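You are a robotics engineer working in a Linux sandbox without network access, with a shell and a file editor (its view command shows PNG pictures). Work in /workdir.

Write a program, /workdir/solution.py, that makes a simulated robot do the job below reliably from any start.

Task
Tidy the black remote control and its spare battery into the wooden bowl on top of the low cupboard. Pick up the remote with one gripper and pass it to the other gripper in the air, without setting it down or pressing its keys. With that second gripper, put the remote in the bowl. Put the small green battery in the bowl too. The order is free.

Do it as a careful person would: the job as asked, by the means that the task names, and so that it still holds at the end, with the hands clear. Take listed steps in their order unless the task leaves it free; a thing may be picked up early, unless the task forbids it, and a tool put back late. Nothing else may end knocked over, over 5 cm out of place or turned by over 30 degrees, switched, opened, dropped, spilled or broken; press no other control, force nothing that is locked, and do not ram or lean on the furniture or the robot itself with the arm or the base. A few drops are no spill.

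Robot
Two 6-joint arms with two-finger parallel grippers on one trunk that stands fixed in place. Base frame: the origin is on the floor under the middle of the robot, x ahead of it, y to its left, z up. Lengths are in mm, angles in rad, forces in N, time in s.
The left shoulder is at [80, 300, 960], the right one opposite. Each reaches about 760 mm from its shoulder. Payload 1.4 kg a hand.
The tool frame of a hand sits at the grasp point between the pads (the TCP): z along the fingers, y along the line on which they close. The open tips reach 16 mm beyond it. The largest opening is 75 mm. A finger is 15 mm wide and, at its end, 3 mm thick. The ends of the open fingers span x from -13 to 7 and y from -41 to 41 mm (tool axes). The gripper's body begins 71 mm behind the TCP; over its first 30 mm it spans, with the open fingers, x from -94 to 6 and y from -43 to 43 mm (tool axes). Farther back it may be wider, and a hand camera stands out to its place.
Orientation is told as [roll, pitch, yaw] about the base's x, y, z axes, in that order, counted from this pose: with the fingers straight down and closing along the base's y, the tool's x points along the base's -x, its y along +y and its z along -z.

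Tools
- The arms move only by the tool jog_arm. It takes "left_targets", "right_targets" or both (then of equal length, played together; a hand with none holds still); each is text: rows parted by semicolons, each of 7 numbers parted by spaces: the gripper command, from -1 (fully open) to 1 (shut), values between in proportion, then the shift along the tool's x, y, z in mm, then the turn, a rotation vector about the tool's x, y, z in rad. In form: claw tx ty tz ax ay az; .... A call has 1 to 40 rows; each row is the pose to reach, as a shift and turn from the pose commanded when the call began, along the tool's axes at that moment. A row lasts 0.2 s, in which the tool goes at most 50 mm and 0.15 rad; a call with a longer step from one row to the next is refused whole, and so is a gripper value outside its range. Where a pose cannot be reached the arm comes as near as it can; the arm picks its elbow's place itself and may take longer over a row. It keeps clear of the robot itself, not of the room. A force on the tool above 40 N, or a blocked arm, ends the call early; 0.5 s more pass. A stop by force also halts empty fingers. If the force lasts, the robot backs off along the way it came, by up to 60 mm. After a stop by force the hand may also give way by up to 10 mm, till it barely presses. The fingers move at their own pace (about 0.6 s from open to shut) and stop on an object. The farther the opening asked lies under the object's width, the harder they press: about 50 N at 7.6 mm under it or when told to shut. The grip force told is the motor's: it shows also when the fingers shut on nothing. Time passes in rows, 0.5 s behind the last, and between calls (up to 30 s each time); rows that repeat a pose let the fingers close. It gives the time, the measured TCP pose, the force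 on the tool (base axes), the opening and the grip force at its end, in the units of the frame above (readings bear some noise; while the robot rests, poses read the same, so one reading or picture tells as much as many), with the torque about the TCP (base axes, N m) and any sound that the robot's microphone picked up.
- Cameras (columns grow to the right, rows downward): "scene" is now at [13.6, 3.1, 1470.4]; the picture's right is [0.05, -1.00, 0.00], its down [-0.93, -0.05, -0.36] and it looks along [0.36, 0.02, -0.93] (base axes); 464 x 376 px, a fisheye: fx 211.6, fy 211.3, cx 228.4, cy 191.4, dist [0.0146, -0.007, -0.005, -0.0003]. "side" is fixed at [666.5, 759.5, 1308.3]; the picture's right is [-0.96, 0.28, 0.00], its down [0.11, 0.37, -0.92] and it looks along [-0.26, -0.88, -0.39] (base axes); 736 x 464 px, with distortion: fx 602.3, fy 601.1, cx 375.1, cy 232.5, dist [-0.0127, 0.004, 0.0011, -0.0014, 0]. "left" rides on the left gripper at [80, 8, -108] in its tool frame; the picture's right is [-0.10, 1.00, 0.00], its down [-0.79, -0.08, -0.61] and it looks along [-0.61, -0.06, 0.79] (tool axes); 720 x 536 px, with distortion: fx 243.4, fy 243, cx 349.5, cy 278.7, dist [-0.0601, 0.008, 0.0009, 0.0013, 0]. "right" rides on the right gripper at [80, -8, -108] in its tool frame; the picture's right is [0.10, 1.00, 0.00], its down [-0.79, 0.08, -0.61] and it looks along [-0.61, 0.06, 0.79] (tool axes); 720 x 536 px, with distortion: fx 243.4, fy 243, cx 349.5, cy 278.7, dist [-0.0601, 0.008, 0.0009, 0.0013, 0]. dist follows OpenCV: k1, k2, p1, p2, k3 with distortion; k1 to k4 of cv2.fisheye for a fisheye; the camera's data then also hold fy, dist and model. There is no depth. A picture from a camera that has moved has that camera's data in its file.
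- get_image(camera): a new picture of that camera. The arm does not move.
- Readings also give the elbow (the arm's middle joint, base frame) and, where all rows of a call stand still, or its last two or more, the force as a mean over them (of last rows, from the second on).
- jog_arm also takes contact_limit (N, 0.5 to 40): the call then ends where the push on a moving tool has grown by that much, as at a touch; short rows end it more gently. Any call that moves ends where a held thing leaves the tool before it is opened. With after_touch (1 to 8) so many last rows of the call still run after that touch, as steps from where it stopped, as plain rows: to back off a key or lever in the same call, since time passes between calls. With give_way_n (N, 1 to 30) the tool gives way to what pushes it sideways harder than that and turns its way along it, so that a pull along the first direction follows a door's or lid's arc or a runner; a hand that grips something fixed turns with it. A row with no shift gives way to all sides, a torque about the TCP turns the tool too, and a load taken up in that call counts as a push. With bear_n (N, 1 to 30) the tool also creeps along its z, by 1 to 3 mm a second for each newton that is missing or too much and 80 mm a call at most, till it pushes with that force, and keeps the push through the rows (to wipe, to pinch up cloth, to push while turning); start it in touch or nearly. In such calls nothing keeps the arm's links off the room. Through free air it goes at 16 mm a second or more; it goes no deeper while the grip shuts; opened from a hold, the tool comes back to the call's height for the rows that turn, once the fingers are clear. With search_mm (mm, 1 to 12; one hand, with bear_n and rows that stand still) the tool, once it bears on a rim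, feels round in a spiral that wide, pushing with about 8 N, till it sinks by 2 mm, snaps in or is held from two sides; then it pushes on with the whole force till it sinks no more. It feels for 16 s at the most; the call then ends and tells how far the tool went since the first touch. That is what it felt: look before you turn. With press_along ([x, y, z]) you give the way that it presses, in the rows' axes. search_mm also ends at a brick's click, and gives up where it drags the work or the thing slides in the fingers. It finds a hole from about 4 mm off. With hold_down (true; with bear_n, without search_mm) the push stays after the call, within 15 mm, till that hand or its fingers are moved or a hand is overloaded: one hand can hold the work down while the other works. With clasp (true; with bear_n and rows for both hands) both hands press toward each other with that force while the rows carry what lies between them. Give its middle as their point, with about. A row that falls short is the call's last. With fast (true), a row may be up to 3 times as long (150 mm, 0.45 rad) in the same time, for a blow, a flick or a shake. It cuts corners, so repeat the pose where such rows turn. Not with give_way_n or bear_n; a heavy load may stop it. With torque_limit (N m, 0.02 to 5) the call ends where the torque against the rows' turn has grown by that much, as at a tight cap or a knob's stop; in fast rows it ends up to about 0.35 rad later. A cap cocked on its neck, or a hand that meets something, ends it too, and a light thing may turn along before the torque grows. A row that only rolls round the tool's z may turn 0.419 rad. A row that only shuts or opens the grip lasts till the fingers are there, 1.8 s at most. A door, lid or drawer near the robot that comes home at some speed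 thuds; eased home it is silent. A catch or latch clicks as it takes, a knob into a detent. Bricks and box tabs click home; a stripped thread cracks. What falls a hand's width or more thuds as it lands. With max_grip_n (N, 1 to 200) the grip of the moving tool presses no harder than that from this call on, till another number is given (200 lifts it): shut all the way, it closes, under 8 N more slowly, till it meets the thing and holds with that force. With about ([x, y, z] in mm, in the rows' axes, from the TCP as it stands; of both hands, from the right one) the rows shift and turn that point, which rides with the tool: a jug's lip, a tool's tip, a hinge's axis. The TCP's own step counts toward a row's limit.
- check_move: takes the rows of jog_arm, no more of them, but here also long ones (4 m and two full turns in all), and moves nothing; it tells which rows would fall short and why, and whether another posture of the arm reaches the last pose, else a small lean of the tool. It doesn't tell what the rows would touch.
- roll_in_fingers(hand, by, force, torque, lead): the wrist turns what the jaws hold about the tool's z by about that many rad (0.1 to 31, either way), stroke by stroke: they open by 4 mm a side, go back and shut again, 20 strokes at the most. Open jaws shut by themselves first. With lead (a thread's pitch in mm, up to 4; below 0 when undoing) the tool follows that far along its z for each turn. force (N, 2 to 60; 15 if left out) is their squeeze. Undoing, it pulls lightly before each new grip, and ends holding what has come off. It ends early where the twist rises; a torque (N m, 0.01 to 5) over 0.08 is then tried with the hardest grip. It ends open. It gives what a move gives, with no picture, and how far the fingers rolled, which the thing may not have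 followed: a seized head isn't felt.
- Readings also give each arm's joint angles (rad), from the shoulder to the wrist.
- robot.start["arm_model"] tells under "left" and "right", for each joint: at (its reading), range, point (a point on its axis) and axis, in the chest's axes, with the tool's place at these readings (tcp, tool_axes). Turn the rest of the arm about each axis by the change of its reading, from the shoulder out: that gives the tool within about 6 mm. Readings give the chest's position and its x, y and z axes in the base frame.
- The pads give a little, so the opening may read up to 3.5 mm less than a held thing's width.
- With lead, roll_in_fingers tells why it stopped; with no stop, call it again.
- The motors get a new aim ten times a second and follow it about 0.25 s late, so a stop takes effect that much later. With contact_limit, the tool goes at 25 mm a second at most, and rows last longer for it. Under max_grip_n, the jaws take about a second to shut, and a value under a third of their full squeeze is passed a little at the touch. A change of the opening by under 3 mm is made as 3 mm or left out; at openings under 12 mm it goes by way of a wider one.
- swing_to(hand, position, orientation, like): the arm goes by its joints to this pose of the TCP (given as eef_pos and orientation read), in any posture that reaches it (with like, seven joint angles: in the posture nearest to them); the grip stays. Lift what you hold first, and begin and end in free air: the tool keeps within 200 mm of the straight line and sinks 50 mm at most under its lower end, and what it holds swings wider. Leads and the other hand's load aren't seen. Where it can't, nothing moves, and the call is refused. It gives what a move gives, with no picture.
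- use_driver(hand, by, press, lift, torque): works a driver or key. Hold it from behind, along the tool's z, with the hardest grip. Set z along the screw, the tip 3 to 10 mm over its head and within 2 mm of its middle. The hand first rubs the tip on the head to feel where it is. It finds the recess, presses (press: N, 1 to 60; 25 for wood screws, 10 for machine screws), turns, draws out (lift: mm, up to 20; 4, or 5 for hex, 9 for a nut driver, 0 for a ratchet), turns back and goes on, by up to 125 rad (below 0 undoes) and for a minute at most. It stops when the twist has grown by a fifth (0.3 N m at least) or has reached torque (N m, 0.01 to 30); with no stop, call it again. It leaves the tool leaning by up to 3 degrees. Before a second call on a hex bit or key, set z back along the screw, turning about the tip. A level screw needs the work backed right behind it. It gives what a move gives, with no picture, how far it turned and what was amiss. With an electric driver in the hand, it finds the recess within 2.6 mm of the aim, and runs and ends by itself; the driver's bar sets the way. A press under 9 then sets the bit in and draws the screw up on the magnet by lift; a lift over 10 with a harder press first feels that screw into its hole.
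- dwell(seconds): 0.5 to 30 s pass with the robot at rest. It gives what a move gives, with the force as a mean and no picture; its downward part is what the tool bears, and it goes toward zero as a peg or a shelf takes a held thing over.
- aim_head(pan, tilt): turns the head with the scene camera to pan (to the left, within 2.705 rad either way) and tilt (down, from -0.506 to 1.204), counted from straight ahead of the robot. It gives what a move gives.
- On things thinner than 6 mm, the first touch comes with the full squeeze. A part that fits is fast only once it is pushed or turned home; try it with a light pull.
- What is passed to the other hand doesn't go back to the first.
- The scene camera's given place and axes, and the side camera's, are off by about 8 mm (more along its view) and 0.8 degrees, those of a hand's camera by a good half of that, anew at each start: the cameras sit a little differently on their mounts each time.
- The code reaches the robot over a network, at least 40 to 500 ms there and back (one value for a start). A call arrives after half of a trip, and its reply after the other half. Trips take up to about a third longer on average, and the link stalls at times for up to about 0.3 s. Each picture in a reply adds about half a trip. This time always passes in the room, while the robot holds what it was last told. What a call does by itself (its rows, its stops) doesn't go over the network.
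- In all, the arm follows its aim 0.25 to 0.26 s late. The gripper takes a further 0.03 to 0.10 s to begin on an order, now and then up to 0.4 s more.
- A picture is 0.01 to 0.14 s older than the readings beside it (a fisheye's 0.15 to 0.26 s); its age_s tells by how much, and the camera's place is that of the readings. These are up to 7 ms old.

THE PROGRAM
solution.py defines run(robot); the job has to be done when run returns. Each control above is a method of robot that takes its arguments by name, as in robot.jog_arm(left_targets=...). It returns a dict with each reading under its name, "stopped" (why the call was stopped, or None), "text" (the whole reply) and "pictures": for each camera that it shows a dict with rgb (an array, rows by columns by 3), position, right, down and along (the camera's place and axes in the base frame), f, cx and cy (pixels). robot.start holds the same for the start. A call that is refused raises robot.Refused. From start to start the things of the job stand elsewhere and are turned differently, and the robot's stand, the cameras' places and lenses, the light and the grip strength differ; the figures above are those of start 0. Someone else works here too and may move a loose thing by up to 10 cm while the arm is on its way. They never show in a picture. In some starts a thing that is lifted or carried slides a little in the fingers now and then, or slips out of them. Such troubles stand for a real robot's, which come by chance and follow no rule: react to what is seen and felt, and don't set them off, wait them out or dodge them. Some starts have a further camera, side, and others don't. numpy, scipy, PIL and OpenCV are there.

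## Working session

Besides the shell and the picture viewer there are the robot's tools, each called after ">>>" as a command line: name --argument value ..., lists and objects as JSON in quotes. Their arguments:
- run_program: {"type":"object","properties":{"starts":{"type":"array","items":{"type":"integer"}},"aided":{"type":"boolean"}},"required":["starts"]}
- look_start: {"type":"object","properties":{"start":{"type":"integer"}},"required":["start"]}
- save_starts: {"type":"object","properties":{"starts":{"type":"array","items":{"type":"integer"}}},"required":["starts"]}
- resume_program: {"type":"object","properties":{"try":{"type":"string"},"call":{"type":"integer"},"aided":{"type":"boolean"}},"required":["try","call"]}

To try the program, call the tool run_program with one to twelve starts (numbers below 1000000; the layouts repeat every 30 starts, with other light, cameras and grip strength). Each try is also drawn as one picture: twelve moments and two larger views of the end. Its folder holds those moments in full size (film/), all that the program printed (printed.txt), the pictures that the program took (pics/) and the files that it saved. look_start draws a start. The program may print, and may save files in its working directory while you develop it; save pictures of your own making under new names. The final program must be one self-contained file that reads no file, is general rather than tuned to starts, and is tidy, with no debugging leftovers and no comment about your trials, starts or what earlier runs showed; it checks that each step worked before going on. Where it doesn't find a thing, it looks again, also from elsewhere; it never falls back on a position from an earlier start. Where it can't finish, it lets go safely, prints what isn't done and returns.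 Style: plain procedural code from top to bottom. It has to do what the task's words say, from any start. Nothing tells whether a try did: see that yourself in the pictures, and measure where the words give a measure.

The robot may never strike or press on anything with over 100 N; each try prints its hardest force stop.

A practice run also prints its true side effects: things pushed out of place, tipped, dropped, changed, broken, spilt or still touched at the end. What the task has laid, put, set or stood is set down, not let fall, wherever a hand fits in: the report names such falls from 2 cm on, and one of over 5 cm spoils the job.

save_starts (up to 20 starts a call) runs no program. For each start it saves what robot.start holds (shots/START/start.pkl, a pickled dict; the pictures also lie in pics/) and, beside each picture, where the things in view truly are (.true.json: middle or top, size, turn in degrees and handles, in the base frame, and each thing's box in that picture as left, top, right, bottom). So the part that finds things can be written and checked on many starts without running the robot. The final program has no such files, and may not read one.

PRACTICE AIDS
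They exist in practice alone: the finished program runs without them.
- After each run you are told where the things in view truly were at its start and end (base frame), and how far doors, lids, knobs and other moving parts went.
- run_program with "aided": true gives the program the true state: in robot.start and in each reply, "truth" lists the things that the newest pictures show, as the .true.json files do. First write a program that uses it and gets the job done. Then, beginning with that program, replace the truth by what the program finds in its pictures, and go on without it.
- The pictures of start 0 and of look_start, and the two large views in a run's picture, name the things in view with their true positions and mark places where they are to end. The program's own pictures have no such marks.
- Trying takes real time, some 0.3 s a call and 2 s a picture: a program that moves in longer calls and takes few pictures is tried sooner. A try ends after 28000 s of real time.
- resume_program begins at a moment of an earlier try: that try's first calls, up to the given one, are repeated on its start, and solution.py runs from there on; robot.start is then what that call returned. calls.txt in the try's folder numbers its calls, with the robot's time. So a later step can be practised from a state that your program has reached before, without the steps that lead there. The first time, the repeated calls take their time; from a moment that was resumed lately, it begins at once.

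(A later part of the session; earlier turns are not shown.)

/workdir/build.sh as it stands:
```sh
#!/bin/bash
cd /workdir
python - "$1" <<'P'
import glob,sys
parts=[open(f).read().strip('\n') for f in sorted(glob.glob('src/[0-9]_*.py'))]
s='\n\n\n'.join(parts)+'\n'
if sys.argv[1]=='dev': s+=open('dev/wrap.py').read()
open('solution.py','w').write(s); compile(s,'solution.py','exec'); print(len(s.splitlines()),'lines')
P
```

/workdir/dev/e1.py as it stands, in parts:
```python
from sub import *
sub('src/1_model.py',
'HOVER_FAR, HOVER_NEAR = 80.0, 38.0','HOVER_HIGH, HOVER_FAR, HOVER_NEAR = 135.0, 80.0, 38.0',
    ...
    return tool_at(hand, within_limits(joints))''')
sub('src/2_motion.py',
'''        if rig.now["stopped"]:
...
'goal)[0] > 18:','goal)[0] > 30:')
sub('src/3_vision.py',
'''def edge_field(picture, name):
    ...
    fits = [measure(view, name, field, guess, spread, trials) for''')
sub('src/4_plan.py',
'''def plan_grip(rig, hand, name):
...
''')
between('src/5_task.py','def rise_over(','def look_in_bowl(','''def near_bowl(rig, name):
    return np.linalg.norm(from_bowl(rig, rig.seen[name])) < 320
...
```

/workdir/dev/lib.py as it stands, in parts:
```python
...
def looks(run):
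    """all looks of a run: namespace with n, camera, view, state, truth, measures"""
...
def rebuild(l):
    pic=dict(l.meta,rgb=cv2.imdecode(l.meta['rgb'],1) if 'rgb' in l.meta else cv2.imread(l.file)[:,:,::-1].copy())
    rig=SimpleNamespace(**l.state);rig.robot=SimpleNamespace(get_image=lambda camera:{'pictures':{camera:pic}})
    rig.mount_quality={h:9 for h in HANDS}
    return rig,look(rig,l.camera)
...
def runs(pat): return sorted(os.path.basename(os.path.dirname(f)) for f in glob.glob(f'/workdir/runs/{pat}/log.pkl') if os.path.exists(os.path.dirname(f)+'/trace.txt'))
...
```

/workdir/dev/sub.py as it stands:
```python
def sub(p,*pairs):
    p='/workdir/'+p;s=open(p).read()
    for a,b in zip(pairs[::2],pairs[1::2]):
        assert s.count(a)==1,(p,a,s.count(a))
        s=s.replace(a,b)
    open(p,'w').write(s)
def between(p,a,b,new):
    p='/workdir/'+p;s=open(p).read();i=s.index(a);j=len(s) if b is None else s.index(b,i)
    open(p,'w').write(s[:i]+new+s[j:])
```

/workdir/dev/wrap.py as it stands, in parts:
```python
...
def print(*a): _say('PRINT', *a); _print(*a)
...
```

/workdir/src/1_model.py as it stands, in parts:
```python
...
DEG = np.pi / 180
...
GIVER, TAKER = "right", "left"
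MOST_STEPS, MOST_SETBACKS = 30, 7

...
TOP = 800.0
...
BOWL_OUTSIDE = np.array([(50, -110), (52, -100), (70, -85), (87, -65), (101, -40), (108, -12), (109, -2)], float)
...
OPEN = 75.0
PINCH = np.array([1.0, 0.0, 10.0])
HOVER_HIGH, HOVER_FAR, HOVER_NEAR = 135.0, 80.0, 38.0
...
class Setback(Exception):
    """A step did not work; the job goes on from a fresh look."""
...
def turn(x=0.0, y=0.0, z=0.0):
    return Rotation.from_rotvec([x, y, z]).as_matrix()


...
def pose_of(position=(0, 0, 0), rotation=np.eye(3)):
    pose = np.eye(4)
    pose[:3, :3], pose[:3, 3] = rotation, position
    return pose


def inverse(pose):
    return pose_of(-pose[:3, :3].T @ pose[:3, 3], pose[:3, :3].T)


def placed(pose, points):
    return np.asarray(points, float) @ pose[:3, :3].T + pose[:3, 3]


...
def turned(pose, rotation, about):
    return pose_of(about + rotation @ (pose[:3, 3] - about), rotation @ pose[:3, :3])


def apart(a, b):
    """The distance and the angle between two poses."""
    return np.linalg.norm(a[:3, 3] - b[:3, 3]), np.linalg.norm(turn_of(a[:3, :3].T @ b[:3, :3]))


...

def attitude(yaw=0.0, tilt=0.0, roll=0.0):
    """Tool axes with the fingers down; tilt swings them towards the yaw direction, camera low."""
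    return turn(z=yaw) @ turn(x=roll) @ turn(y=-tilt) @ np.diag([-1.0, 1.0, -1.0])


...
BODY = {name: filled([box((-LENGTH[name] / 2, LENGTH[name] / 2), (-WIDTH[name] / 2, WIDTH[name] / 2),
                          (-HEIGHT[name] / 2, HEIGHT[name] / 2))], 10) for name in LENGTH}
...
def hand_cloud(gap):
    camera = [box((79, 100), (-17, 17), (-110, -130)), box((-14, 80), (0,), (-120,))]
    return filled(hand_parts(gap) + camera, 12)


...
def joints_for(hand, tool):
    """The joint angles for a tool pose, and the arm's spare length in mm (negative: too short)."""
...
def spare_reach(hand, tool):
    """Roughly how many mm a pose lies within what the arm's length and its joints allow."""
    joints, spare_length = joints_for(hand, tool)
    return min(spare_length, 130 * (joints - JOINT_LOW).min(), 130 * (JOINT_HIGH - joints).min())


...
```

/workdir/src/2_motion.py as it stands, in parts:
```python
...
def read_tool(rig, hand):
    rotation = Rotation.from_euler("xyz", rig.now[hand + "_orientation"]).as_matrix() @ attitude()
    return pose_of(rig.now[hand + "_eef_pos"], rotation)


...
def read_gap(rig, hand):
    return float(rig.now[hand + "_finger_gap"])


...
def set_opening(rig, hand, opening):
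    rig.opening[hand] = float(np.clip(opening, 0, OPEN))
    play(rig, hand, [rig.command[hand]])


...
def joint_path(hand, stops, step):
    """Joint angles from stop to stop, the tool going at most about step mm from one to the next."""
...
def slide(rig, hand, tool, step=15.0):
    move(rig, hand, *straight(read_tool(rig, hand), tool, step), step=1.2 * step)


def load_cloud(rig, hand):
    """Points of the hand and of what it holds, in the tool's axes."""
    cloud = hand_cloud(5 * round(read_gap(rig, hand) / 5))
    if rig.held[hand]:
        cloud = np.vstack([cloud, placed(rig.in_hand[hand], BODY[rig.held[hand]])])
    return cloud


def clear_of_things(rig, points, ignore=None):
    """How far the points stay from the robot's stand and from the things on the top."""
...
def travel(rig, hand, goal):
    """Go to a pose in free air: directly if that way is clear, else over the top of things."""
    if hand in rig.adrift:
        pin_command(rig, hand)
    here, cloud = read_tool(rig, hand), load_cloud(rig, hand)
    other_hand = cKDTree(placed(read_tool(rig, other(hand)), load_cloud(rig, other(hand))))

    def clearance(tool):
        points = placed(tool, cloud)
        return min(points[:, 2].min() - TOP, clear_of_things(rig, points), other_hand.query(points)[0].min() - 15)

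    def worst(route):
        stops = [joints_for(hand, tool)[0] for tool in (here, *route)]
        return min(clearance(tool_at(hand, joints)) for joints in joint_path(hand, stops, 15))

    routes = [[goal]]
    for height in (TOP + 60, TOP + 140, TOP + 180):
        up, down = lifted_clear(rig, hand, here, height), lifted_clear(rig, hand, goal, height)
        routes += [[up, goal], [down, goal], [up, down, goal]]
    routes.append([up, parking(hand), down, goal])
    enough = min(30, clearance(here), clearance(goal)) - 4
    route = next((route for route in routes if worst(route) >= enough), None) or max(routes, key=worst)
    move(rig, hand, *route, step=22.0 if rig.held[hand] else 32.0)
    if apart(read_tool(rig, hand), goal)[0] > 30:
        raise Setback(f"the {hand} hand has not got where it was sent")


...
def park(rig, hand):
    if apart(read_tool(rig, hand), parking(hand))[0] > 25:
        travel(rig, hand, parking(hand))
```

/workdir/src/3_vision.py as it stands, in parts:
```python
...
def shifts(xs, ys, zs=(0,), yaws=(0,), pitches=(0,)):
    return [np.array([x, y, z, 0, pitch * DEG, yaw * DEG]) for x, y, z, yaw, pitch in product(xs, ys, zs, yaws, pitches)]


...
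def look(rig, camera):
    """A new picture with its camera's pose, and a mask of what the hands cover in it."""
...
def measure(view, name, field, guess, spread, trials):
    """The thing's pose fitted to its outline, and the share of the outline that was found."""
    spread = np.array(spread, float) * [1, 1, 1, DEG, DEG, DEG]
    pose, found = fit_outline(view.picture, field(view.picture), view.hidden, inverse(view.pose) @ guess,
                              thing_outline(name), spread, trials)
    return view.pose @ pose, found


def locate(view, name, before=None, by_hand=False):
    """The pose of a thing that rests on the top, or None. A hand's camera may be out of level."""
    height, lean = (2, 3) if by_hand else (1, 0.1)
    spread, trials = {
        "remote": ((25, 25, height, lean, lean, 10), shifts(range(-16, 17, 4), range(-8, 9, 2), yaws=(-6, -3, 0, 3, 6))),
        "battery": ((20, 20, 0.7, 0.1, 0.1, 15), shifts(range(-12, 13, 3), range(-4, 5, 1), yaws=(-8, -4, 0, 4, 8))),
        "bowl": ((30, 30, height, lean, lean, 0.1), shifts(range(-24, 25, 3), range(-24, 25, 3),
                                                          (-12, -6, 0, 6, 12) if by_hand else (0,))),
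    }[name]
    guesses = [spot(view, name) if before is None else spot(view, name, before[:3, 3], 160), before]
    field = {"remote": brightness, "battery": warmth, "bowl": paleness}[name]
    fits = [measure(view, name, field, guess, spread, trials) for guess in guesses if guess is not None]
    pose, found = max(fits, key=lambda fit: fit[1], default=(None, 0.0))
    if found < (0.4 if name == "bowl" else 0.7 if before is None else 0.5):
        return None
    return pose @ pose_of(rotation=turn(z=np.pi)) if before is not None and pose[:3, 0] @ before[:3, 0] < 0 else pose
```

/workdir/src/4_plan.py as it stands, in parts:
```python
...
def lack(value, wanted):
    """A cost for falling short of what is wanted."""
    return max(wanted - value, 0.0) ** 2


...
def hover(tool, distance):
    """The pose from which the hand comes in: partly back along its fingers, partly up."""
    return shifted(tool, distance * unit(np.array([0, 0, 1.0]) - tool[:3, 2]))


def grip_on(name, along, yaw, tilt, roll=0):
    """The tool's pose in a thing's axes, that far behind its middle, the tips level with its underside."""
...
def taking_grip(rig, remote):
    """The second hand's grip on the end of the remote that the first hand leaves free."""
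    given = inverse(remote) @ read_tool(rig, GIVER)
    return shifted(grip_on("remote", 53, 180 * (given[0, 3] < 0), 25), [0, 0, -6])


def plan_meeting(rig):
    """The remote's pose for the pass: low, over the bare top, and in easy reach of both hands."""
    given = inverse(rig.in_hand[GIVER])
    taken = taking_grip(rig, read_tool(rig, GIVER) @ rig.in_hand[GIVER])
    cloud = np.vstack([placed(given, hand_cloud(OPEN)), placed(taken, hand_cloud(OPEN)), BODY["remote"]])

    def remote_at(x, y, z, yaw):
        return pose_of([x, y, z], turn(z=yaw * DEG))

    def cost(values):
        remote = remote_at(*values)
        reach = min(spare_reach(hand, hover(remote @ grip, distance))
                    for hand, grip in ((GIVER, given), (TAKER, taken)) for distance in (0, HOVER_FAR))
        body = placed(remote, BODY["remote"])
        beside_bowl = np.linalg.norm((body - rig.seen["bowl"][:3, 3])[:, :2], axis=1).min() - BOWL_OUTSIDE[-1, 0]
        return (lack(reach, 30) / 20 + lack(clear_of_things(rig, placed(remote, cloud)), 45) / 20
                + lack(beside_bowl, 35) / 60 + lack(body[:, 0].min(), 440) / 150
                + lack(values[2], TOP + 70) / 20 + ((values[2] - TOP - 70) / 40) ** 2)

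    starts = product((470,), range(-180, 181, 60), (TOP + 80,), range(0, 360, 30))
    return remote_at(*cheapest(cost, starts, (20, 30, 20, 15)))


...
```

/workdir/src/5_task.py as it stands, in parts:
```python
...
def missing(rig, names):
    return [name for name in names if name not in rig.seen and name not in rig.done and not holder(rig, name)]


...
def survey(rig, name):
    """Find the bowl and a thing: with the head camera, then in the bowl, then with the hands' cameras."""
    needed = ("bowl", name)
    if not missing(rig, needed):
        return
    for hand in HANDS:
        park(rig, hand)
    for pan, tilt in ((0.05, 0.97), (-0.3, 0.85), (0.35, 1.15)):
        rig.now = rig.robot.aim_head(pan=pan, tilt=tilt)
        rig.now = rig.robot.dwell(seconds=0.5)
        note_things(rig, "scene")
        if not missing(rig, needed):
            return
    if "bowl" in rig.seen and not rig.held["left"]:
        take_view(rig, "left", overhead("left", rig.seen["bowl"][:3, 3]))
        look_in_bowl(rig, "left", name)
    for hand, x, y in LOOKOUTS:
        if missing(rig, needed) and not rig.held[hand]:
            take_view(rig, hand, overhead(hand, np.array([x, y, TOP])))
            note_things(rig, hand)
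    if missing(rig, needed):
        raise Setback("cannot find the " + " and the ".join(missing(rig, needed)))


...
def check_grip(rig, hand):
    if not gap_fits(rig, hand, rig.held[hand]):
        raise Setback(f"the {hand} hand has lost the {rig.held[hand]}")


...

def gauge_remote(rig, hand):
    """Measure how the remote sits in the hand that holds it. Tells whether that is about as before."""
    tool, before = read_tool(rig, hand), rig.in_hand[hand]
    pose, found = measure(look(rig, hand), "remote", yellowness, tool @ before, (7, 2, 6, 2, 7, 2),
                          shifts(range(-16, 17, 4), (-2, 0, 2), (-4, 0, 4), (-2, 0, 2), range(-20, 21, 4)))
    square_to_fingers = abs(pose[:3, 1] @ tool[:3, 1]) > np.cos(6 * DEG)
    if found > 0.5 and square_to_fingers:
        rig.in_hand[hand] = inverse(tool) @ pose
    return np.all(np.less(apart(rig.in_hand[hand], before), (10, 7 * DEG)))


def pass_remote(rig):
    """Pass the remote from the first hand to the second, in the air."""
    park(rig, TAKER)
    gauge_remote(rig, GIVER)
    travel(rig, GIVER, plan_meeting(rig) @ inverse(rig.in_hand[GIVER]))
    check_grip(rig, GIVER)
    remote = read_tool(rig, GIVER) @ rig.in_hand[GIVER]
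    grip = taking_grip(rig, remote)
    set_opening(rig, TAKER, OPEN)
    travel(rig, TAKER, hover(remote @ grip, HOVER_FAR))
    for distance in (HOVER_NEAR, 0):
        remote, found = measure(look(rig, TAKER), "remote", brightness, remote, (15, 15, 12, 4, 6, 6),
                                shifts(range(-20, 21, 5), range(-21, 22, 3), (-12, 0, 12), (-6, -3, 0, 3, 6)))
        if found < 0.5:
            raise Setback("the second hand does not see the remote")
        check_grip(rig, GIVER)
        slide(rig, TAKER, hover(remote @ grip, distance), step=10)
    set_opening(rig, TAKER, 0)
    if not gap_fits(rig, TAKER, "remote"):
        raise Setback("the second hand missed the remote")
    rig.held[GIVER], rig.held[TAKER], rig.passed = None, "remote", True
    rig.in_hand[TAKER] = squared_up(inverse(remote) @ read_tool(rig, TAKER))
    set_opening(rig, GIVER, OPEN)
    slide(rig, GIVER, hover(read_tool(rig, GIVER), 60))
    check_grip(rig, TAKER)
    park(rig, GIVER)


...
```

```bash
cd /workdir/dev && cat > e2.py <<'E'
from sub import *
sub('src/1_model.py','MOST_STEPS, MOST_SETBACKS = 30, 7','MOST_STEPS, MOST_SETBACKS = 50, 10',
'''def attitude(yaw''','''def drooped(tool, thing, angle):
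    """A held thing's pose after it has sagged that far about the fingers' pinch."""
    pinch, axis = placed(tool, PINCH), tool[:3, 1]
    down = np.sign(np.cross([0, 0, 1], thing[:3, 3] - pinch) @ axis)
    return turned(thing, turn(*(down * angle * axis)), pinch)


def attitude(yaw''')
sub('src/2_motion.py',
'''    """Points of the hand and of what it holds, in the tool's axes."""
    cloud = hand_cloud(5 * round(read_gap(rig, hand) / 5))
    if rig.held[hand]:
        cloud = np.vstack([cloud, placed(rig.in_hand[hand], BODY[rig.held[hand]])])
    return cloud
''','''    """Points of the hand and of what it holds, also as that may sag, in the tool's axes."""
    tool, cloud = read_tool(rig, hand), hand_cloud(5 * round(read_gap(rig, hand) / 5))
    for angle in (0, 10 * DEG) if rig.held[hand] else ():
        load = inverse(tool) @ drooped(tool, tool @ rig.in_hand[hand], angle)
        cloud = np.vstack([cloud, placed(load, BODY[rig.held[hand]])])
    return cloud
''',
'''    def worst(route):
        stops = [joints_for(hand, tool)[0] for tool in (here, *route)]
        return min(clearance(tool_at(hand, joints)) for joints in joint_path(hand, stops, 15))

''','''    def margin(route):
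        """How much more room there is than is wanted; close to a tight end, less is wanted."""
        stops = [joints_for(hand, tool)[0] for tool in (here, *route)]
        return min(clearance(tool) - min(30, *(room + 0.15 * apart(tool, end)[0] for end, room in ends))
                   for tool in (tool_at(hand, joints) for joints in joint_path(hand, stops, 15)))

    ends = [(end, clearance(end)) for end in (here, goal)]
''',
'''    enough = min(30, clearance(here), clearance(goal)) - 4
    route = next((route for route in routes if worst(route) >= enough), None) or max(routes, key=worst)
''','''    route = next((route for route in routes if margin(route) > -5), None) or max(routes, key=margin)
''')
sub('src/3_vision.py',
'''    if found < (0.4 if name == "bowl" else 0.7 if before is None else 0.5):
''','''    if found < (0.4 if name == "bowl" else 0.7 if before is None else 0.5) or pose[2, 2] < np.cos(18 * DEG):
''')
between('src/4_plan.py','''        body = placed(remote, BODY["remote"])''','''    starts = product((470,)''','''        body, points = placed(remote, BODY["remote"]), placed(remote, cloud)
        beside_bowl = np.linalg.norm((body - rig.seen["bowl"][:3, 3])[:, :2], axis=1).min() - BOWL_OUTSIDE[-1, 0]
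        return (lack(reach, 30) / 20 + lack(clear_of_things(rig, points), 75) / 40
                + lack(beside_bowl, 35) / 60 + lack(body[:, 0].min(), 440) / 150
                + lack(points[:, 2].min(), TOP + 55) / 20 + ((values[2] - TOP - 70) / 40) ** 2)

''')
E
python e2.py; cat > t50.py <<'E'
from lib import *
from multiprocessing import Pool
LAY=pickle.load(open('lay.pkl','rb'))
def job(k):
    r=np.random.default_rng(k); L=LAY[k%30]; b=L['bowl'].copy()
    if k>=30:
        a=r.uniform(3.1,6.3); b[:2,3]+=100*np.array([np.cos(a),np.sin(a)]); b[0,3]=max(b[0,3],400)
    droop=[0,0,20][k//30]
    grip=grip_on('remote',68,0,38); rem=pose_of([500,-200,850]); tool=rem@grip
    rem=drooped(tool,rem,droop*DEG)
    rig=SimpleNamespace(seen={'bowl':b},in_hand={'right':inverse(tool)@rem},now={'right_eef_pos':tool[:3,3],'right_orientation':Rotation.from_matrix(tool[:3,:3]@attitude()).as_euler('xyz')})
    m=plan_meeting(rig); given=inverse(rig.in_hand['right']); taken=taking_grip(rig,rem)
    reach=[min(spare_reach(h,hover(m@g,d)) for d in (0,80)) for h,g in (('right',given),('left',taken))]
    return [*m[:3,3],*reach,clear_of_things(rig,placed(m@taken,hand_cloud(75))),placed(m,BODY['remote'])[:,0].min()]
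R=np.array(Pool(2).map(job,range(90)))
for i in range(3): print('x y z reachR reachL clear xmin\n',np.percentile(R[30*i:30*i+30],[0,10,50,100],axis=0))
E
python t50.py; grep -v "^#[0-9]* [0-9]*s    \|measure" ../runs/016_start95/trace.txt | cut -c1-60 | tr '\n' ';'
```

```text
x y z reachR reachL clear xmin
 [[ 393.8 -153.9  869.6   15.    15.    41.7  363.7]
 [ 419.2  -95.7  869.7   21.5   21.5   56.8  390.7]
 [ 442.2  -60.4  912.    24.5   24.5   64.5  413.2]
 [ 473.2    4.7  917.1   47.7   35.7   85.1  446.1]]
x y z reachR reachL clear xmin
 [[ 358.3 -185.   868.9    8.     8.    32.8  334.3]
 [ 382.4 -145.7  870.    14.9   13.8   42.8  356.3]
 [ 424.   -85.7  903.7   24.2   24.1   63.8  394.9]
 [ 473.2  230.9  928.7   51.3   35.7  152.8  446.1]]
x y z reachR reachL clear xmin
 [[ 381.7 -152.5  868.5    9.     9.    30.1  347.2]
 [ 401.3 -118.   874.7   15.6   13.8   43.7  375. ]
 [ 424.3  -74.3  901.3   25.4   23.3   65.9  398. ]
 [ 464.6  310.8  978.6   86.    29.8  184.5  433.1]]
#0 0s   calibrate left 0.86 [  83.1    5.7 -113.8];#0 0s   calibrate right 0.89 [  77.2   -8.7 -101.7];#0 0s RECOVER;#9 12s FETCH left battery;#12 19s PICK left battery;#15 27s FETCH right battery;#19 39s PICK right battery;#32 61s SET_DOWN right;#35 77s LET_GO right;#41 88s FETCH left battery;#44 95s PICK left battery;#57 114s LAY_IN_BOWL left battery;#60 123s LET_GO left;#64 128s   in_bowl battery True true [522, 51, 815] y253 t15;#64 128s WITHDRAW;#65 134s FETCH right remote;#68 136s PICK right remote;#78 150s PASS_REMOTE;#91 181s LAY_IN_BOWL left remote;#95 191s LET_GO left;#99 196s   in_bowl remote True true [518, 32, 883] y148 t5;#99 196s WITHDRAW;#100 200s PRINT The remote is in the bowl.;#100 200s PRINT The battery is in the bowl.;
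```

```bash
cd /workdir/dev && cat > e3.py <<'E'
from sub import *
sub('src/4_plan.py','''lack(clear_of_things(rig, points), 75) / 40
                + lack(beside_bowl, 35) / 60 + lack(body[:, 0].min(), 440) / 150
''','''lack(clear_of_things(rig, points), 65) / 30
                + lack(beside_bowl, 35) / 60 + lack(body[:, 0].min(), well_on_top) / 60
''','''    def remote_at(x, y, z, yaw):''','''    well_on_top = min(rig.seen["bowl"][0, 3] - 45, 440)

    def remote_at(x, y, z, yaw):''',
'''BODY["remote"]])

    well_on_top''','''BODY["remote"]])
    well_on_top''')
between('src/5_task.py','def gauge_remote(','    set_opening(rig, TAKER, 0)','''def measure_held(view, field, tool, remote, spread, trials):
    """The pose of the remote that a tool holds, which may have sagged; and the share of its outline found."""
    best = (remote, 0.0)
    for angle in (0, 12, 24):
        pose, found = measure(view, "remote", field, drooped(tool, remote, angle * DEG), spread, trials)
        if found > best[1] + 0.1:
            best = (pose, found)
        if found > 0.85:
            break
    return best


def gauge_remote(rig, hand):
    """Measure how the remote sits in the hand that holds it. Tells whether that is about as before."""
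    tool, before = read_tool(rig, hand), rig.in_hand[hand]
    pose, found = measure_held(look(rig, hand), yellowness, tool, tool @ before, (7, 2, 6, 2, 7, 2),
                               shifts(range(-16, 17, 4), (-2, 0, 2), (-4, 0, 4), (-2, 0, 2), (-4, 0, 4)))
    square_to_fingers = abs(pose[:3, 1] @ tool[:3, 1]) > np.cos(6 * DEG)
    if found > 0.5 and square_to_fingers:
        rig.in_hand[hand] = inverse(tool) @ pose
    return np.all(np.less(apart(rig.in_hand[hand], before), (10, 7 * DEG)))


def pass_remote(rig):
    """Pass the remote from the first hand to the second, in the air. Breaks off if it hangs badly for that."""
    park(rig, TAKER)
    travel(rig, GIVER, plan_meeting(rig) @ inverse(rig.in_hand[GIVER]))
    check_grip(rig, GIVER)
    remote = read_tool(rig, GIVER) @ rig.in_hand[GIVER]
    grip = taking_grip(rig, remote)
    set_opening(rig, TAKER, OPEN)
    travel(rig, TAKER, hover(remote @ grip, HOVER_FAR))
    for distance in (HOVER_NEAR, 0):
        trials = shifts(range(-20, 21, 5), range(-21, 22, 3), (-12, 0, 12), (-6, -3, 0, 3, 6))
        remote, found = measure_held(look(rig, TAKER), brightness, read_tool(rig, GIVER), remote,
                                     (15, 15, 12, 4, 6, 6), trials)
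        check_grip(rig, GIVER)
        if found < 0.5:
            raise Setback("the second hand does not see the remote")
        if abs(remote[2, 0]) > np.sin(9 * DEG) or clear_of_things(rig, placed(remote @ grip, hand_cloud(OPEN))) < 18:
            rig.in_hand[GIVER] = inverse(read_tool(rig, GIVER)) @ remote
            return
        slide(rig, TAKER, hover(remote @ grip, distance), step=10)
''')
E
python e3.py; python t50.py; cat > t51.py <<'E'
from lib import *
from multiprocessing import Pool
def job(run):
    out=[];first=True
    for l in looks(run):
        rig=SimpleNamespace(**l.state)
        if l.camera=='left' and rig.held['left']=='remote' and l.measures and l.measures[0][0]=='remote' and first:
            first=False
            rig,v=rebuild(l); tool=read_tool(rig,'left'); g=l.measures[0][1]; row=[]
            for pert in (0,-15):
                g2=drooped(tool,g,pert*DEG)
                p,f=measure_held(v,yellowness,tool,g2,(7,2,6,2,7,2),shifts(range(-16,17,4),(-2,0,2),(-4,0,4),(-2,0,2),(-4,0,4)))
                if f<=0.5 or abs(p[:3,1]@tool[:3,1])<np.cos(6*DEG): p=g2
                row+=[(inverse(g)@p)[0,3],abs(np.degrees(np.arcsin(p[2,0])))-l.truth['remote']['tilt'],f*100]
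            out.append(row)
    return out
R=np.array(sum(Pool(2).map(job,[r for r in runs('01[356]*') if '111' not in r]),[]))
print(len(R)); print(np.percentile(R,[0,10,50,90,100],axis=0))
E
python t51.py
```

```text
x y z reachR reachL clear xmin
 [[ 392.9 -153.4  869.7   15.8   12.5   41.4  363.1]
 [ 411.  -112.   870.    18.8   18.    47.4  386.7]
 [ 446.   -62.9  898.4   24.4   24.1   57.1  414.7]
 [ 481.9    8.1  914.8   52.5   40.4   75.2  449.1]]
x y z reachR reachL clear xmin
 [[ 367.  -183.4  869.5   10.9    5.6   31.2  342.5]
 [ 372.3 -154.2  870.    15.5   10.6   36.9  346. ]
 [ 439.4  -78.7  896.7   23.5   22.6   54.5  407.2]
 [ 471.6  235.8  939.2   46.4   46.2  146.9  440.1]]
x y z reachR reachL clear xmin
 [[ 370.1 -161.3  863.8   -0.1   -0.1   28.7  337.3]
 [ 382.5 -139.2  876.    12.    11.8   38.8  354.7]
 [ 430.6  -74.1  896.7   23.8   22.5   55.4  405.2]
 [ 470.3  308.3  914.8   85.9   37.4  191.   438.1]]
28
[[ -4.3  -9.1  44.6  -4.1  -6.4  47. ]
 [ -1.4  -5.9  46.5  -2.5  -5.   49. ]
 [  0.4  -0.8  58.3   1.6  -0.8  58.2]
 [  3.    3.8  89.1   5.1   3.1  87.1]
 [  5.6  21.6 100.   13.2   5.7 100. ]]
```

```bash
cd /workdir/dev && python - <<'E'
from sub import *
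sub('src/5_task.py','''    if missing(rig, needed):
        raise Setback("cannot find''','''    if "bowl" not in rig.seen:
        rig.done.clear()
    if missing(rig, needed):
        raise Setback("cannot find''')
E
cd .. && ./build.sh dev
```

```text
1258 lines
```

>>> run_program --starts '[111,112,114,115,116,117,118,119]' --aided true

```text
start 111: the program ran to its end; ended at 128 s after 72 calls; force stops 0; side effects: none; picture: runs/017_start111/film.png
truly, at the start (base frame, mm): remote control middle [524.0, -180.0, 809.0], turned -148.0 degrees; wooden salad bowl middle [413.0, 263.0, 855.0], turned 180.0 degrees; rechargeable battery middle [383.0, 75.0, 807.0], turned -77.0 degrees; remote control channel key middle [541.0, -207.0, 820.0], slid to -0.0 (shut 0.0, open 2.0); remote control power key middle [559.0, -236.0, 820.0], slid to -0.0 (shut 0.0, open 2.0); remote control volume up key middle [523.0, -178.0, 820.0], slid to -0.0 (shut 0.0, open 2.0); slate coaster middle [541.0, 398.0, 809.0], turned -93.0 degrees; slate coaster middle [540.0, 401.0, 803.0], turned -90.0 degrees; remote control volume down key middle [505.0, -149.0, 820.0], slid to -0.0 (shut 0.0, open 2.0); left games cupboard drawer middle [443.0, 325.0, 671.0], slid to 0.0 (shut 0.0, open 300.0); right games cupboard drawer middle [443.0, -125.0, 671.0], slid to 0.0 (shut 0.0, open 300.0); film disc middle [593.0, 511.0, 801.0], turned -180.0 degrees
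truly, at the end (base frame, mm): remote control middle [411.0, 265.0, 882.0], turned 6.0 degrees; wooden salad bowl middle [413.0, 263.0, 855.0], turned 180.0 degrees; rechargeable battery middle [408.0, 253.0, 815.0], turned 11.0 degrees; remote control power key middle [406.0, 330.0, 899.0], slid to -0.0 (shut 0.0, open 2.0); remote control channel key middle [409.0, 296.0, 896.0], slid to -0.0 (shut 0.0, open 2.0); remote control volume up key middle [412.0, 263.0, 893.0], slid to -0.0 (shut 0.0, open 2.0); remote control volume down key middle [416.0, 229.0, 891.0], slid to -0.0 (shut 0.0, open 2.0); slate coaster middle [541.0, 398.0, 809.0], turned -93.0 degrees; slate coaster middle [540.0, 401.0, 803.0], turned -90.0 degrees; left games cupboard drawer middle [443.0, 325.0, 671.0], slid to 0.0 (shut 0.0, open 300.0); film disc middle [593.0, 511.0, 801.0], turned -180.0 degrees; right games cupboard drawer middle [443.0, -125.0, 671.0], slid to 0.0 (shut 0.0, open 300.0)
truly, parts that move: remote control channel key slides from 0 (shut) to 2 (open) mm: -0 at the start, -0 to -0 on the way, -0 at the end; remote control power key slides from 0 (shut) to 2 (open) mm: -0 at the start, -0 to -0 on the way, -0 at the end; remote control volume up key slides from 0 (shut) to 2 (open) mm: -0 at the start, -0 to -0 on the way, -0 at the end; remote control volume down key slides from 0 (shut) to 2 (open) mm: -0 at the start, -0 to -0 on the way, -0 at the end; left games cupboard drawer slides from 0 (shut) to 300 (open) mm: 0 at the start, 0 to 0 on the way, 0 at the end; right games cupboard drawer slides from 0 (shut) to 300 (open) mm: 0 at the start, 0 to 0 on the way, 0 at the end; lounge blind slat 29 turns from -75 (shut) to 75 (open) degrees: -22 at the start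, -22 to -22 on the way, -22 at the end; lounge blind slat 28 turns from -75 (shut) to 75 (open) degrees: -22 at the start, -22 to -22 on the way, -22 at the end
The remote is in the bowl.
The battery is in the bowl.

start 112: the program ran to its end; ended at 143 s after 79 calls; force stops 0; side effects: none; picture: runs/017_start112/film.png
truly, at the start (base frame, mm): remote control middle [563.0, -251.0, 809.0], turned -172.0 degrees; wooden salad bowl middle [505.0, 194.0, 855.0], turned 180.0 degrees; rechargeable battery middle [421.0, -115.0, 807.0], turned -55.0 degrees; remote control channel key middle [567.0, -283.0, 820.0], slid to -0.0 (shut 0.0, open 2.0); remote control volume up key middle [563.0, -249.0, 820.0], slid to -0.0 (shut 0.0, open 2.0); remote control power key middle [572.0, -316.0, 820.0], slid to -0.0 (shut 0.0, open 2.0); remote control volume down key middle [558.0, -215.0, 820.0], slid to -0.0 (shut 0.0, open 2.0); left games cupboard drawer middle [493.0, 325.0, 671.0], slid to 0.0 (shut 0.0, open 300.0); right games cupboard drawer middle [493.0, -125.0, 671.0], slid to 0.0 (shut 0.0, open 300.0); slate coaster middle [633.0, 330.0, 809.0], turned -93.0 degrees; slate coaster middle [632.0, 333.0, 803.0], turned -90.0 degrees; film disc middle [685.0, 442.0, 801.0], turned -180.0 degrees
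truly, at the end (base frame, mm): remote control middle [502.0, 197.0, 883.0], turned -124.0 degrees; wooden salad bowl middle [505.0, 194.0, 855.0], turned 180.0 degrees; rechargeable battery middle [490.0, 195.0, 815.0], turned 132.0 degrees; remote control volume down key middle [474.0, 216.0, 900.0], slid to -0.0 (shut 0.0, open 2.0); remote control volume up key middle [502.0, 197.0, 894.0], slid to -0.0 (shut 0.0, open 2.0); remote control channel key middle [530.0, 179.0, 889.0], slid to -0.0 (shut 0.0, open 2.0); remote control power key middle [558.0, 160.0, 883.0], slid to -0.0 (shut 0.0, open 2.0); left games cupboard drawer middle [493.0, 325.0, 671.0], slid to 0.0 (shut 0.0, open 300.0); slate coaster middle [633.0, 330.0, 809.0], turned -93.0 degrees; slate coaster middle [632.0, 333.0, 803.0], turned -90.0 degrees; film disc middle [685.0, 442.0, 801.0], turned -180.0 degrees
truly, parts that move: remote control channel key slides from 0 (shut) to 2 (open) mm: -0 at the start, -0 to -0 on the way, -0 at the end; remote control volume up key slides from 0 (shut) to 2 (open) mm: -0 at the start, -0 to -0 on the way, -0 at the end; remote control power key slides from 0 (shut) to 2 (open) mm: -0 at the start, -0 to -0 on the way, -0 at the end; remote control volume down key slides from 0 (shut) to 2 (open) mm: -0 at the start, -0 to -0 on the way, -0 at the end; left games cupboard drawer slides from 0 (shut) to 300 (open) mm: 0 at the start, 0 to 0 on the way, 0 at the end; right games cupboard drawer slides from 0 (shut) to 300 (open) mm: 0 at the start, 0 to 0 on the way, 0 at the end; lounge blind slat 29 turns from -75 (shut) to 75 (open) degrees: -22 at the start, -22 to -22 on the way, -22 at the end; lounge blind slat 28 turns from -75 (shut) to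 75 (open) degrees: -22 at the start, -22 to -22 on the way, -22 at the end
The remote is in the bowl.
The battery is in the bowl.

start 114: the program ran to its end; ended at 275 s after 149 calls; force stops 4, the hardest at 50 N; side effects: none; picture: runs/017_start114/film.png
truly, at the start (base frame, mm): remote control middle [448.0, -249.0, 809.0], turned 110.0 degrees; wooden salad bowl middle [506.0, 179.0, 855.0], turned -18.0 degrees; rechargeable battery middle [522.0, -57.0, 807.0], turned 148.0 degrees; remote control power key middle [386.0, -272.0, 820.0], slid to -0.0 (shut 0.0, open 2.0); remote control channel key middle [418.0, -260.0, 820.0], slid to -0.0 (shut 0.0, open 2.0); remote control volume up key middle [450.0, -248.0, 820.0], slid to -0.0 (shut 0.0, open 2.0); remote control volume down key middle [482.0, -237.0, 820.0], slid to -0.0 (shut 0.0, open 2.0); left games cupboard drawer middle [493.0, 325.0, 671.0], slid to 0.0 (shut 0.0, open 300.0); right games cupboard drawer middle [493.0, -125.0, 671.0], slid to 0.0 (shut 0.0, open 300.0); slate coaster middle [581.0, 398.0, 809.0], turned -93.0 degrees; slate coaster middle [580.0, 401.0, 803.0], turned -90.0 degrees; film disc middle [633.0, 511.0, 801.0], turned -180.0 degrees
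truly, at the end (base frame, mm): remote control middle [502.0, 185.0, 883.0], turned -112.0 degrees; wooden salad bowl middle [506.0, 179.0, 855.0], turned -18.0 degrees; rechargeable battery middle [501.0, 179.0, 815.0], turned -14.0 degrees; remote control volume down key middle [471.0, 196.0, 901.0], slid to -0.0 (shut 0.0, open 2.0); remote control volume up key middle [502.0, 184.0, 894.0], slid to -0.0 (shut 0.0, open 2.0); slate coaster middle [581.0, 398.0, 809.0], turned -93.0 degrees; slate coaster middle [580.0, 401.0, 803.0], turned -90.0 degrees; remote control channel key middle [533.0, 172.0, 888.0], slid to -0.0 (shut 0.0, open 2.0); remote control power key middle [564.0, 160.0, 881.0], slid to -0.0 (shut 0.0, open 2.0); left games cupboard drawer middle [493.0, 325.0, 671.0], slid to 0.0 (shut 0.0, open 300.0); film disc middle [633.0, 511.0, 801.0], turned -180.0 degrees
truly, parts that move: remote control power key slides from 0 (shut) to 2 (open) mm: -0 at the start, -0 to -0 on the way, -0 at the end; remote control channel key slides from 0 (shut) to 2 (open) mm: -0 at the start, -0 to -0 on the way, -0 at the end; remote control volume up key slides from 0 (shut) to 2 (open) mm: -0 at the start, -0 to -0 on the way, -0 at the end; remote control volume down key slides from 0 (shut) to 2 (open) mm: -0 at the start, -0 to -0 on the way, -0 at the end; left games cupboard drawer slides from 0 (shut) to 300 (open) mm: 0 at the start, 0 to 0 on the way, 0 at the end; right games cupboard drawer slides from 0 (shut) to 300 (open) mm: 0 at the start, 0 to 0 on the way, 0 at the end; lounge blind slat 28 turns from -75 (shut) to 75 (open) degrees: -22 at the start, -22 to -22 on the way, -22 at the end; lounge blind slat 29 turns from -75 (shut) to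 75 (open) degrees: -22 at the start, -22 to -22 on the way, -22 at the end
Setback: stopped in row 1 (right hand): the force on the tool passed its limit at 40 N (the readings are from after the stop); the commanded pose is now the measured one
Setback: stopped in row 3 (right hand): the force on the tool passed its limit at 40 N (the readings are from after the stop); the commanded pose is now the measured one
Setback: stopped in row 1 (right hand): the force on the tool passed its limit at 50 N (the readings are from after the stop); the commanded pose is now the measured one
Setback: stopped in row 1 (right hand): the force on the tool passed its limit at 48 N (the readings are from after the stop); the commanded pose is now the measured one
The remote is in the bowl.
The battery is in the bowl.

start 115: the program ran to its end; ended at 111 s after 67 calls; force stops 0; side effects: none; picture: runs/017_start115/film.png
truly, at the start (base frame, mm): remote control middle [472.0, -101.0, 809.0], turned 64.0 degrees; wooden salad bowl middle [435.0, 263.0, 855.0], turned 180.0 degrees; rechargeable battery middle [421.0, 104.0, 807.0], turned 78.0 degrees; slate coaster middle [563.0, 398.0, 809.0], turned -93.0 degrees; slate coaster middle [562.0, 401.0, 803.0], turned -90.0 degrees; remote control volume down key middle [504.0, -117.0, 820.0], slid to -0.0 (shut 0.0, open 2.0); remote control volume up key middle [474.0, -102.0, 820.0], slid to -0.0 (shut 0.0, open 2.0); remote control channel key middle [443.0, -87.0, 820.0], slid to -0.0 (shut 0.0, open 2.0); left games cupboard drawer middle [493.0, 325.0, 671.0], slid to 0.0 (shut 0.0, open 300.0); remote control power key middle [413.0, -72.0, 820.0], slid to -0.0 (shut 0.0, open 2.0); right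 games cupboard drawer middle [493.0, -125.0, 671.0], slid to 0.0 (shut 0.0, open 300.0); film disc middle [615.0, 511.0, 801.0], turned -180.0 degrees
truly, at the end (base frame, mm): remote control middle [433.0, 265.0, 883.0], turned -97.0 degrees; wooden salad bowl middle [435.0, 263.0, 855.0], turned 180.0 degrees; rechargeable battery middle [421.0, 262.0, 815.0], turned 99.0 degrees; remote control volume down key middle [398.0, 267.0, 897.0], slid to -0.0 (shut 0.0, open 2.0); remote control volume up key middle [432.0, 264.0, 895.0], slid to -0.0 (shut 0.0, open 2.0); remote control channel key middle [466.0, 260.0, 892.0], slid to -0.0 (shut 0.0, open 2.0); remote control power key middle [499.0, 256.0, 889.0], slid to -0.0 (shut 0.0, open 2.0); slate coaster middle [563.0, 398.0, 809.0], turned -93.0 degrees; slate coaster middle [562.0, 401.0, 803.0], turned -90.0 degrees; left games cupboard drawer middle [493.0, 325.0, 671.0], slid to 0.0 (shut 0.0, open 300.0); film disc middle [615.0, 511.0, 801.0], turned -180.0 degrees
truly, parts that move: remote control volume down key slides from 0 (shut) to 2 (open) mm: -0 at the start, -0 to -0 on the way, -0 at the end; remote control volume up key slides from 0 (shut) to 2 (open) mm: -0 at the start, -0 to -0 on the way, -0 at the end; remote control channel key slides from 0 (shut) to 2 (open) mm: -0 at the start, -0 to -0 on the way, -0 at the end; left games cupboard drawer slides from 0 (shut) to 300 (open) mm: 0 at the start, 0 to 0 on the way, 0 at the end; remote control power key slides from 0 (shut) to 2 (open) mm: -0 at the start, -0 to -0 on the way, -0 at the end; right games cupboard drawer slides from 0 (shut) to 300 (open) mm: 0 at the start, 0 to 0 on the way, 0 at the end
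The remote is in the bowl.
The battery is in the bowl.

start 116: the program ran to its end; ended at 114 s after 66 calls; force stops 0; side effects: none; picture: runs/017_start116/film.png
truly, at the start (base frame, mm): remote control middle [558.0, -141.0, 809.0], turned 74.0 degrees; wooden salad bowl middle [619.0, 191.0, 855.0], turned -89.0 degrees; rechargeable battery middle [606.0, 13.0, 807.0], turned 133.0 degrees; remote control power key middle [494.0, -123.0, 820.0], slid to -0.0 (shut 0.0, open 2.0); remote control channel key middle [527.0, -132.0, 820.0], slid to -0.0 (shut 0.0, open 2.0); left games cupboard drawer middle [493.0, 325.0, 671.0], slid to 0.0 (shut 0.0, open 300.0); remote control volume up key middle [560.0, -142.0, 820.0], slid to -0.0 (shut 0.0, open 2.0); remote control volume down key middle [593.0, -151.0, 820.0], slid to -0.0 (shut 0.0, open 2.0); right games cupboard drawer middle [493.0, -125.0, 671.0], slid to 0.0 (shut 0.0, open 300.0); slate coaster middle [672.0, 398.0, 809.0], turned -93.0 degrees; slate coaster middle [671.0, 401.0, 803.0], turned -90.0 degrees
truly, at the end (base frame, mm): remote control middle [615.0, 197.0, 882.0], turned -110.0 degrees; wooden salad bowl middle [619.0, 191.0, 855.0], turned -90.0 degrees; rechargeable battery middle [627.0, 206.0, 815.0], turned 173.0 degrees; remote control volume down key middle [583.0, 205.0, 899.0], slid to -0.0 (shut 0.0, open 2.0); left games cupboard drawer middle [493.0, 325.0, 671.0], slid to 0.0 (shut 0.0, open 300.0); remote control volume up key middle [615.0, 195.0, 893.0], slid to -0.0 (shut 0.0, open 2.0); slate coaster middle [672.0, 398.0, 809.0], turned -93.0 degrees; slate coaster middle [671.0, 401.0, 803.0], turned -90.0 degrees;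 remote control channel key middle [646.0, 184.0, 887.0], slid to -0.0 (shut 0.0, open 2.0); remote control power key middle [678.0, 174.0, 880.0], slid to -0.0 (shut 0.0, open 2.0)
truly, parts that move: remote control power key slides from 0 (shut) to 2 (open) mm: -0 at the start, -0 to -0 on the way, -0 at the end; remote control channel key slides from 0 (shut) to 2 (open) mm: -0 at the start, -0 to -0 on the way, -0 at the end; left games cupboard drawer slides from 0 (shut) to 300 (open) mm: 0 at the start, 0 to 0 on the way, 0 at the end; remote control volume up key slides from 0 (shut) to 2 (open) mm: -0 at the start, -0 to -0 on the way, -0 at the end; remote control volume down key slides from 0 (shut) to 2 (open) mm: -0 at the start, -0 to -0 on the way, -0 at the end; right games cupboard drawer slides from 0 (shut) to 300 (open) mm: 0 at the start, 0 to 0 on the way, 0 at the end; lounge blind slat 28 turns from -75 (shut) to 75 (open) degrees: -22 at the start, -22 to -22 on the way, -22 at the end; lounge blind slat 27 turns from -75 (shut) to 75 (open) degrees: -22 at the start, -22 to -22 on the way, -22 at the end
The remote is in the bowl.
The battery is in the bowl.

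start 117: the program ran to its end; ended at 122 s after 71 calls; force stops 0; side effects: none; picture: runs/017_start117/film.png
truly, at the start (base frame, mm): remote control middle [496.0, -197.0, 809.0], turned 7.0 degrees; wooden salad bowl middle [621.0, 179.0, 855.0], turned 84.0 degrees; rechargeable battery middle [509.0, -64.0, 807.0], turned 62.0 degrees; remote control volume down key middle [500.0, -233.0, 820.0], slid to -0.0 (shut 0.0, open 2.0); remote control volume up key middle [496.0, -199.0, 820.0], slid to -0.0 (shut 0.0, open 2.0); remote control channel key middle [492.0, -165.0, 820.0], slid to -0.0 (shut 0.0, open 2.0); remote control power key middle [488.0, -131.0, 820.0], slid to -0.0 (shut 0.0, open 2.0); left games cupboard drawer middle [543.0, 375.0, 671.0], slid to 0.0 (shut 0.0, open 300.0); slate coaster middle [683.0, 375.0, 809.0], turned -93.0 degrees; slate coaster middle [682.0, 378.0, 803.0], turned -90.0 degrees; right games cupboard drawer middle [543.0, -75.0, 671.0], slid to 0.0 (shut 0.0, open 300.0); film disc middle [735.0, 487.0, 801.0], turned -180.0 degrees
truly, at the end (base frame, mm): remote control middle [617.0, 177.0, 882.0], turned 85.0 degrees; wooden salad bowl middle [621.0, 179.0, 855.0], turned 84.0 degrees; rechargeable battery middle [601.0, 174.0, 815.0], turned -41.0 degrees; remote control power key middle [554.0, 185.0, 901.0], slid to -0.0 (shut 0.0, open 2.0); remote control channel key middle [587.0, 182.0, 897.0], slid to -0.0 (shut 0.0, open 2.0); remote control volume up key middle [621.0, 178.0, 893.0], slid to -0.0 (shut 0.0, open 2.0); left games cupboard drawer middle [543.0, 375.0, 671.0], slid to 0.0 (shut 0.0, open 300.0); slate coaster middle [683.0, 375.0, 809.0], turned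 -93.0 degrees; slate coaster middle [682.0, 378.0, 803.0], turned -90.0 degrees; remote control volume down key middle [654.0, 175.0, 889.0], slid to -0.0 (shut 0.0, open 2.0)
truly, parts that move: remote control volume down key slides from 0 (shut) to 2 (open) mm: -0 at the start, -0 to -0 on the way, -0 at the end; remote control volume up key slides from 0 (shut) to 2 (open) mm: -0 at the start, -0 to -0 on the way, -0 at the end; remote control channel key slides from 0 (shut) to 2 (open) mm: -0 at the start, -0 to -0 on the way, -0 at the end; remote control power key slides from 0 (shut) to 2 (open) mm: -0 at the start, -0 to -0 on the way, -0 at the end; left games cupboard drawer slides from 0 (shut) to 300 (open) mm: 0 at the start, 0 to 0 on the way, 0 at the end; right games cupboard drawer slides from 0 (shut) to 300 (open) mm: 0 at the start, 0 to 0 on the way, 0 at the end; lounge blind slat 29 turns from -75 (shut) to 75 (open) degrees: -22 at the start, -22 to -22 on the way, -22 at the end; lounge blind slat 28 turns from -75 (shut) to 75 (open) degrees: -22 at the start, -22 to -22 on the way, -22 at the end
The remote is in the bowl.
The battery is in the bowl.

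start 118: the program ran to its end; ended at 132 s after 66 calls; force stops 0; side effects: none; picture: runs/017_start118/film.png
truly, at the start (base frame, mm): remote control middle [390.0, -278.0, 809.0], turned -5.0 degrees; wooden salad bowl middle [452.0, 212.0, 855.0], turned -86.0 degrees; rechargeable battery middle [435.0, 60.0, 807.0], turned 111.0 degrees; remote control volume down key middle [387.0, -314.0, 820.0], slid to -0.0 (shut 0.0, open 2.0); remote control volume up key middle [390.0, -280.0, 820.0], slid to -0.0 (shut 0.0, open 2.0); remote control channel key middle [393.0, -246.0, 820.0], slid to -0.0 (shut 0.0, open 2.0); remote control power key middle [396.0, -212.0, 820.0], slid to -0.0 (shut 0.0, open 2.0); left games cupboard drawer middle [443.0, 325.0, 671.0], slid to 0.0 (shut 0.0, open 300.0); slate coaster middle [628.0, 398.0, 809.0], turned -93.0 degrees; slate coaster middle [627.0, 401.0, 803.0], turned -90.0 degrees; right games cupboard drawer middle [443.0, -125.0, 671.0], slid to 0.0 (shut 0.0, open 300.0); film disc middle [680.0, 511.0, 801.0], turned -180.0 degrees
truly, at the end (base frame, mm): remote control middle [455.0, 210.0, 883.0], turned 117.0 degrees; wooden salad bowl middle [452.0, 212.0, 855.0], turned -86.0 degrees; rechargeable battery middle [459.0, 213.0, 815.0], turned 155.0 degrees; remote control channel key middle [425.0, 197.0, 891.0], slid to -0.0 (shut 0.0, open 2.0); remote control power key middle [395.0, 180.0, 888.0], slid to -0.0 (shut 0.0, open 2.0); remote control volume up key middle [455.0, 213.0, 894.0], slid to -0.0 (shut 0.0, open 2.0); remote control volume down key middle [485.0, 229.0, 897.0], slid to -0.0 (shut 0.0, open 2.0); left games cupboard drawer middle [443.0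, 325.0, 671.0], slid to 0.0 (shut 0.0, open 300.0); slate coaster middle [628.0, 398.0, 809.0], turned -93.0 degrees; slate coaster middle [627.0, 401.0, 803.0], turned -90.0 degrees; film disc middle [680.0, 511.0, 801.0], turned -180.0 degrees; right games cupboard drawer middle [443.0, -125.0, 671.0], slid to 0.0 (shut 0.0, open 300.0)
truly, parts that move: remote control volume down key slides from 0 (shut) to 2 (open) mm: -0 at the start, -0 to -0 on the way, -0 at the end; remote control volume up key slides from 0 (shut) to 2 (open) mm: -0 at the start, -0 to -0 on the way, -0 at the end; remote control channel key slides from 0 (shut) to 2 (open) mm: -0 at the start, -0 to -0 on the way, -0 at the end; remote control power key slides from 0 (shut) to 2 (open) mm: -0 at the start, -0 to -0 on the way, -0 at the end; left games cupboard drawer slides from 0 (shut) to 300 (open) mm: 0 at the start, 0 to 0 on the way, 0 at the end; right games cupboard drawer slides from 0 (shut) to 300 (open) mm: 0 at the start, 0 to 0 on the way, 0 at the end; lounge blind slat 29 turns from -75 (shut) to 75 (open) degrees: -22 at the start, -22 to -22 on the way, -22 at the end; lounge blind slat 28 turns from -75 (shut) to 75 (open) degrees: -22 at the start, -22 to -22 on the way, -22 at the end
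The remote is in the bowl.
The battery is in the bowl.

start 119: the program ran to its end; ended at 116 s after 63 calls; force stops 0; side effects: none; picture: runs/017_start119/film.png
truly, at the start (base frame, mm): remote control middle [558.0, -198.0, 809.0], turned -78.0 degrees; wooden salad bowl middle [440.0, 269.0, 855.0], turned 179.0 degrees; rechargeable battery middle [598.0, -86.0, 807.0], turned 176.0 degrees; remote control volume down key middle [523.0, -205.0, 820.0], slid to -0.0 (shut 0.0, open 2.0); remote control volume up key middle [556.0, -198.0, 820.0], slid to -0.0 (shut 0.0, open 2.0); remote control channel key middle [589.0, -192.0, 820.0], slid to -0.0 (shut 0.0, open 2.0); left games cupboard drawer middle [493.0, 375.0, 671.0], slid to 0.0 (shut 0.0, open 300.0); remote control power key middle [623.0, -185.0, 820.0], slid to -0.0 (shut 0.0, open 2.0); right games cupboard drawer middle [493.0, -75.0, 671.0], slid to 0.0 (shut 0.0, open 300.0); slate coaster middle [682.0, 448.0, 809.0], turned -93.0 degrees; slate coaster middle [681.0, 451.0, 803.0], turned -90.0 degrees; film disc middle [734.0, 561.0, 801.0], turned -180.0 degrees
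truly, at the end (base frame, mm): remote control middle [439.0, 269.0, 883.0], turned 36.0 degrees; wooden salad bowl middle [440.0, 269.0, 855.0], turned 179.0 degrees; rechargeable battery middle [433.0, 274.0, 815.0], turned -141.0 degrees; remote control power key middle [400.0, 322.0, 896.0], slid to -0.0 (shut 0.0, open 2.0); remote control channel key middle [420.0, 295.0, 895.0], slid to -0.0 (shut 0.0, open 2.0); remote control volume up key middle [440.0, 267.0, 895.0], slid to -0.0 (shut 0.0, open 2.0); remote control volume down key middle [460.0, 240.0, 894.0], slid to -0.0 (shut 0.0, open 2.0); left games cupboard drawer middle [493.0, 375.0, 671.0], slid to 0.0 (shut 0.0, open 300.0); slate coaster middle [682.0, 448.0, 809.0], turned -93.0 degrees; slate coaster middle [681.0, 451.0, 803.0], turned -90.0 degrees
truly, parts that move: remote control volume down key slides from 0 (shut) to 2 (open) mm: -0 at the start, -0 to -0 on the way, -0 at the end; remote control volume up key slides from 0 (shut) to 2 (open) mm: -0 at the start, -0 to -0 on the way, -0 at the end; remote control channel key slides from 0 (shut) to 2 (open) mm: -0 at the start, -0 to -0 on the way, -0 at the end; left games cupboard drawer slides from 0 (shut) to 300 (open) mm: 0 at the start, 0 to 0 on the way, 0 at the end; remote control power key slides from 0 (shut) to 2 (open) mm: -0 at the start, -0 to -0 on the way, -0 at the end; right games cupboard drawer slides from 0 (shut) to 300 (open) mm: 0 at the start, 0 to 0 on the way, 0 at the end
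The remote is in the bowl.
The battery is in the bowl.
```

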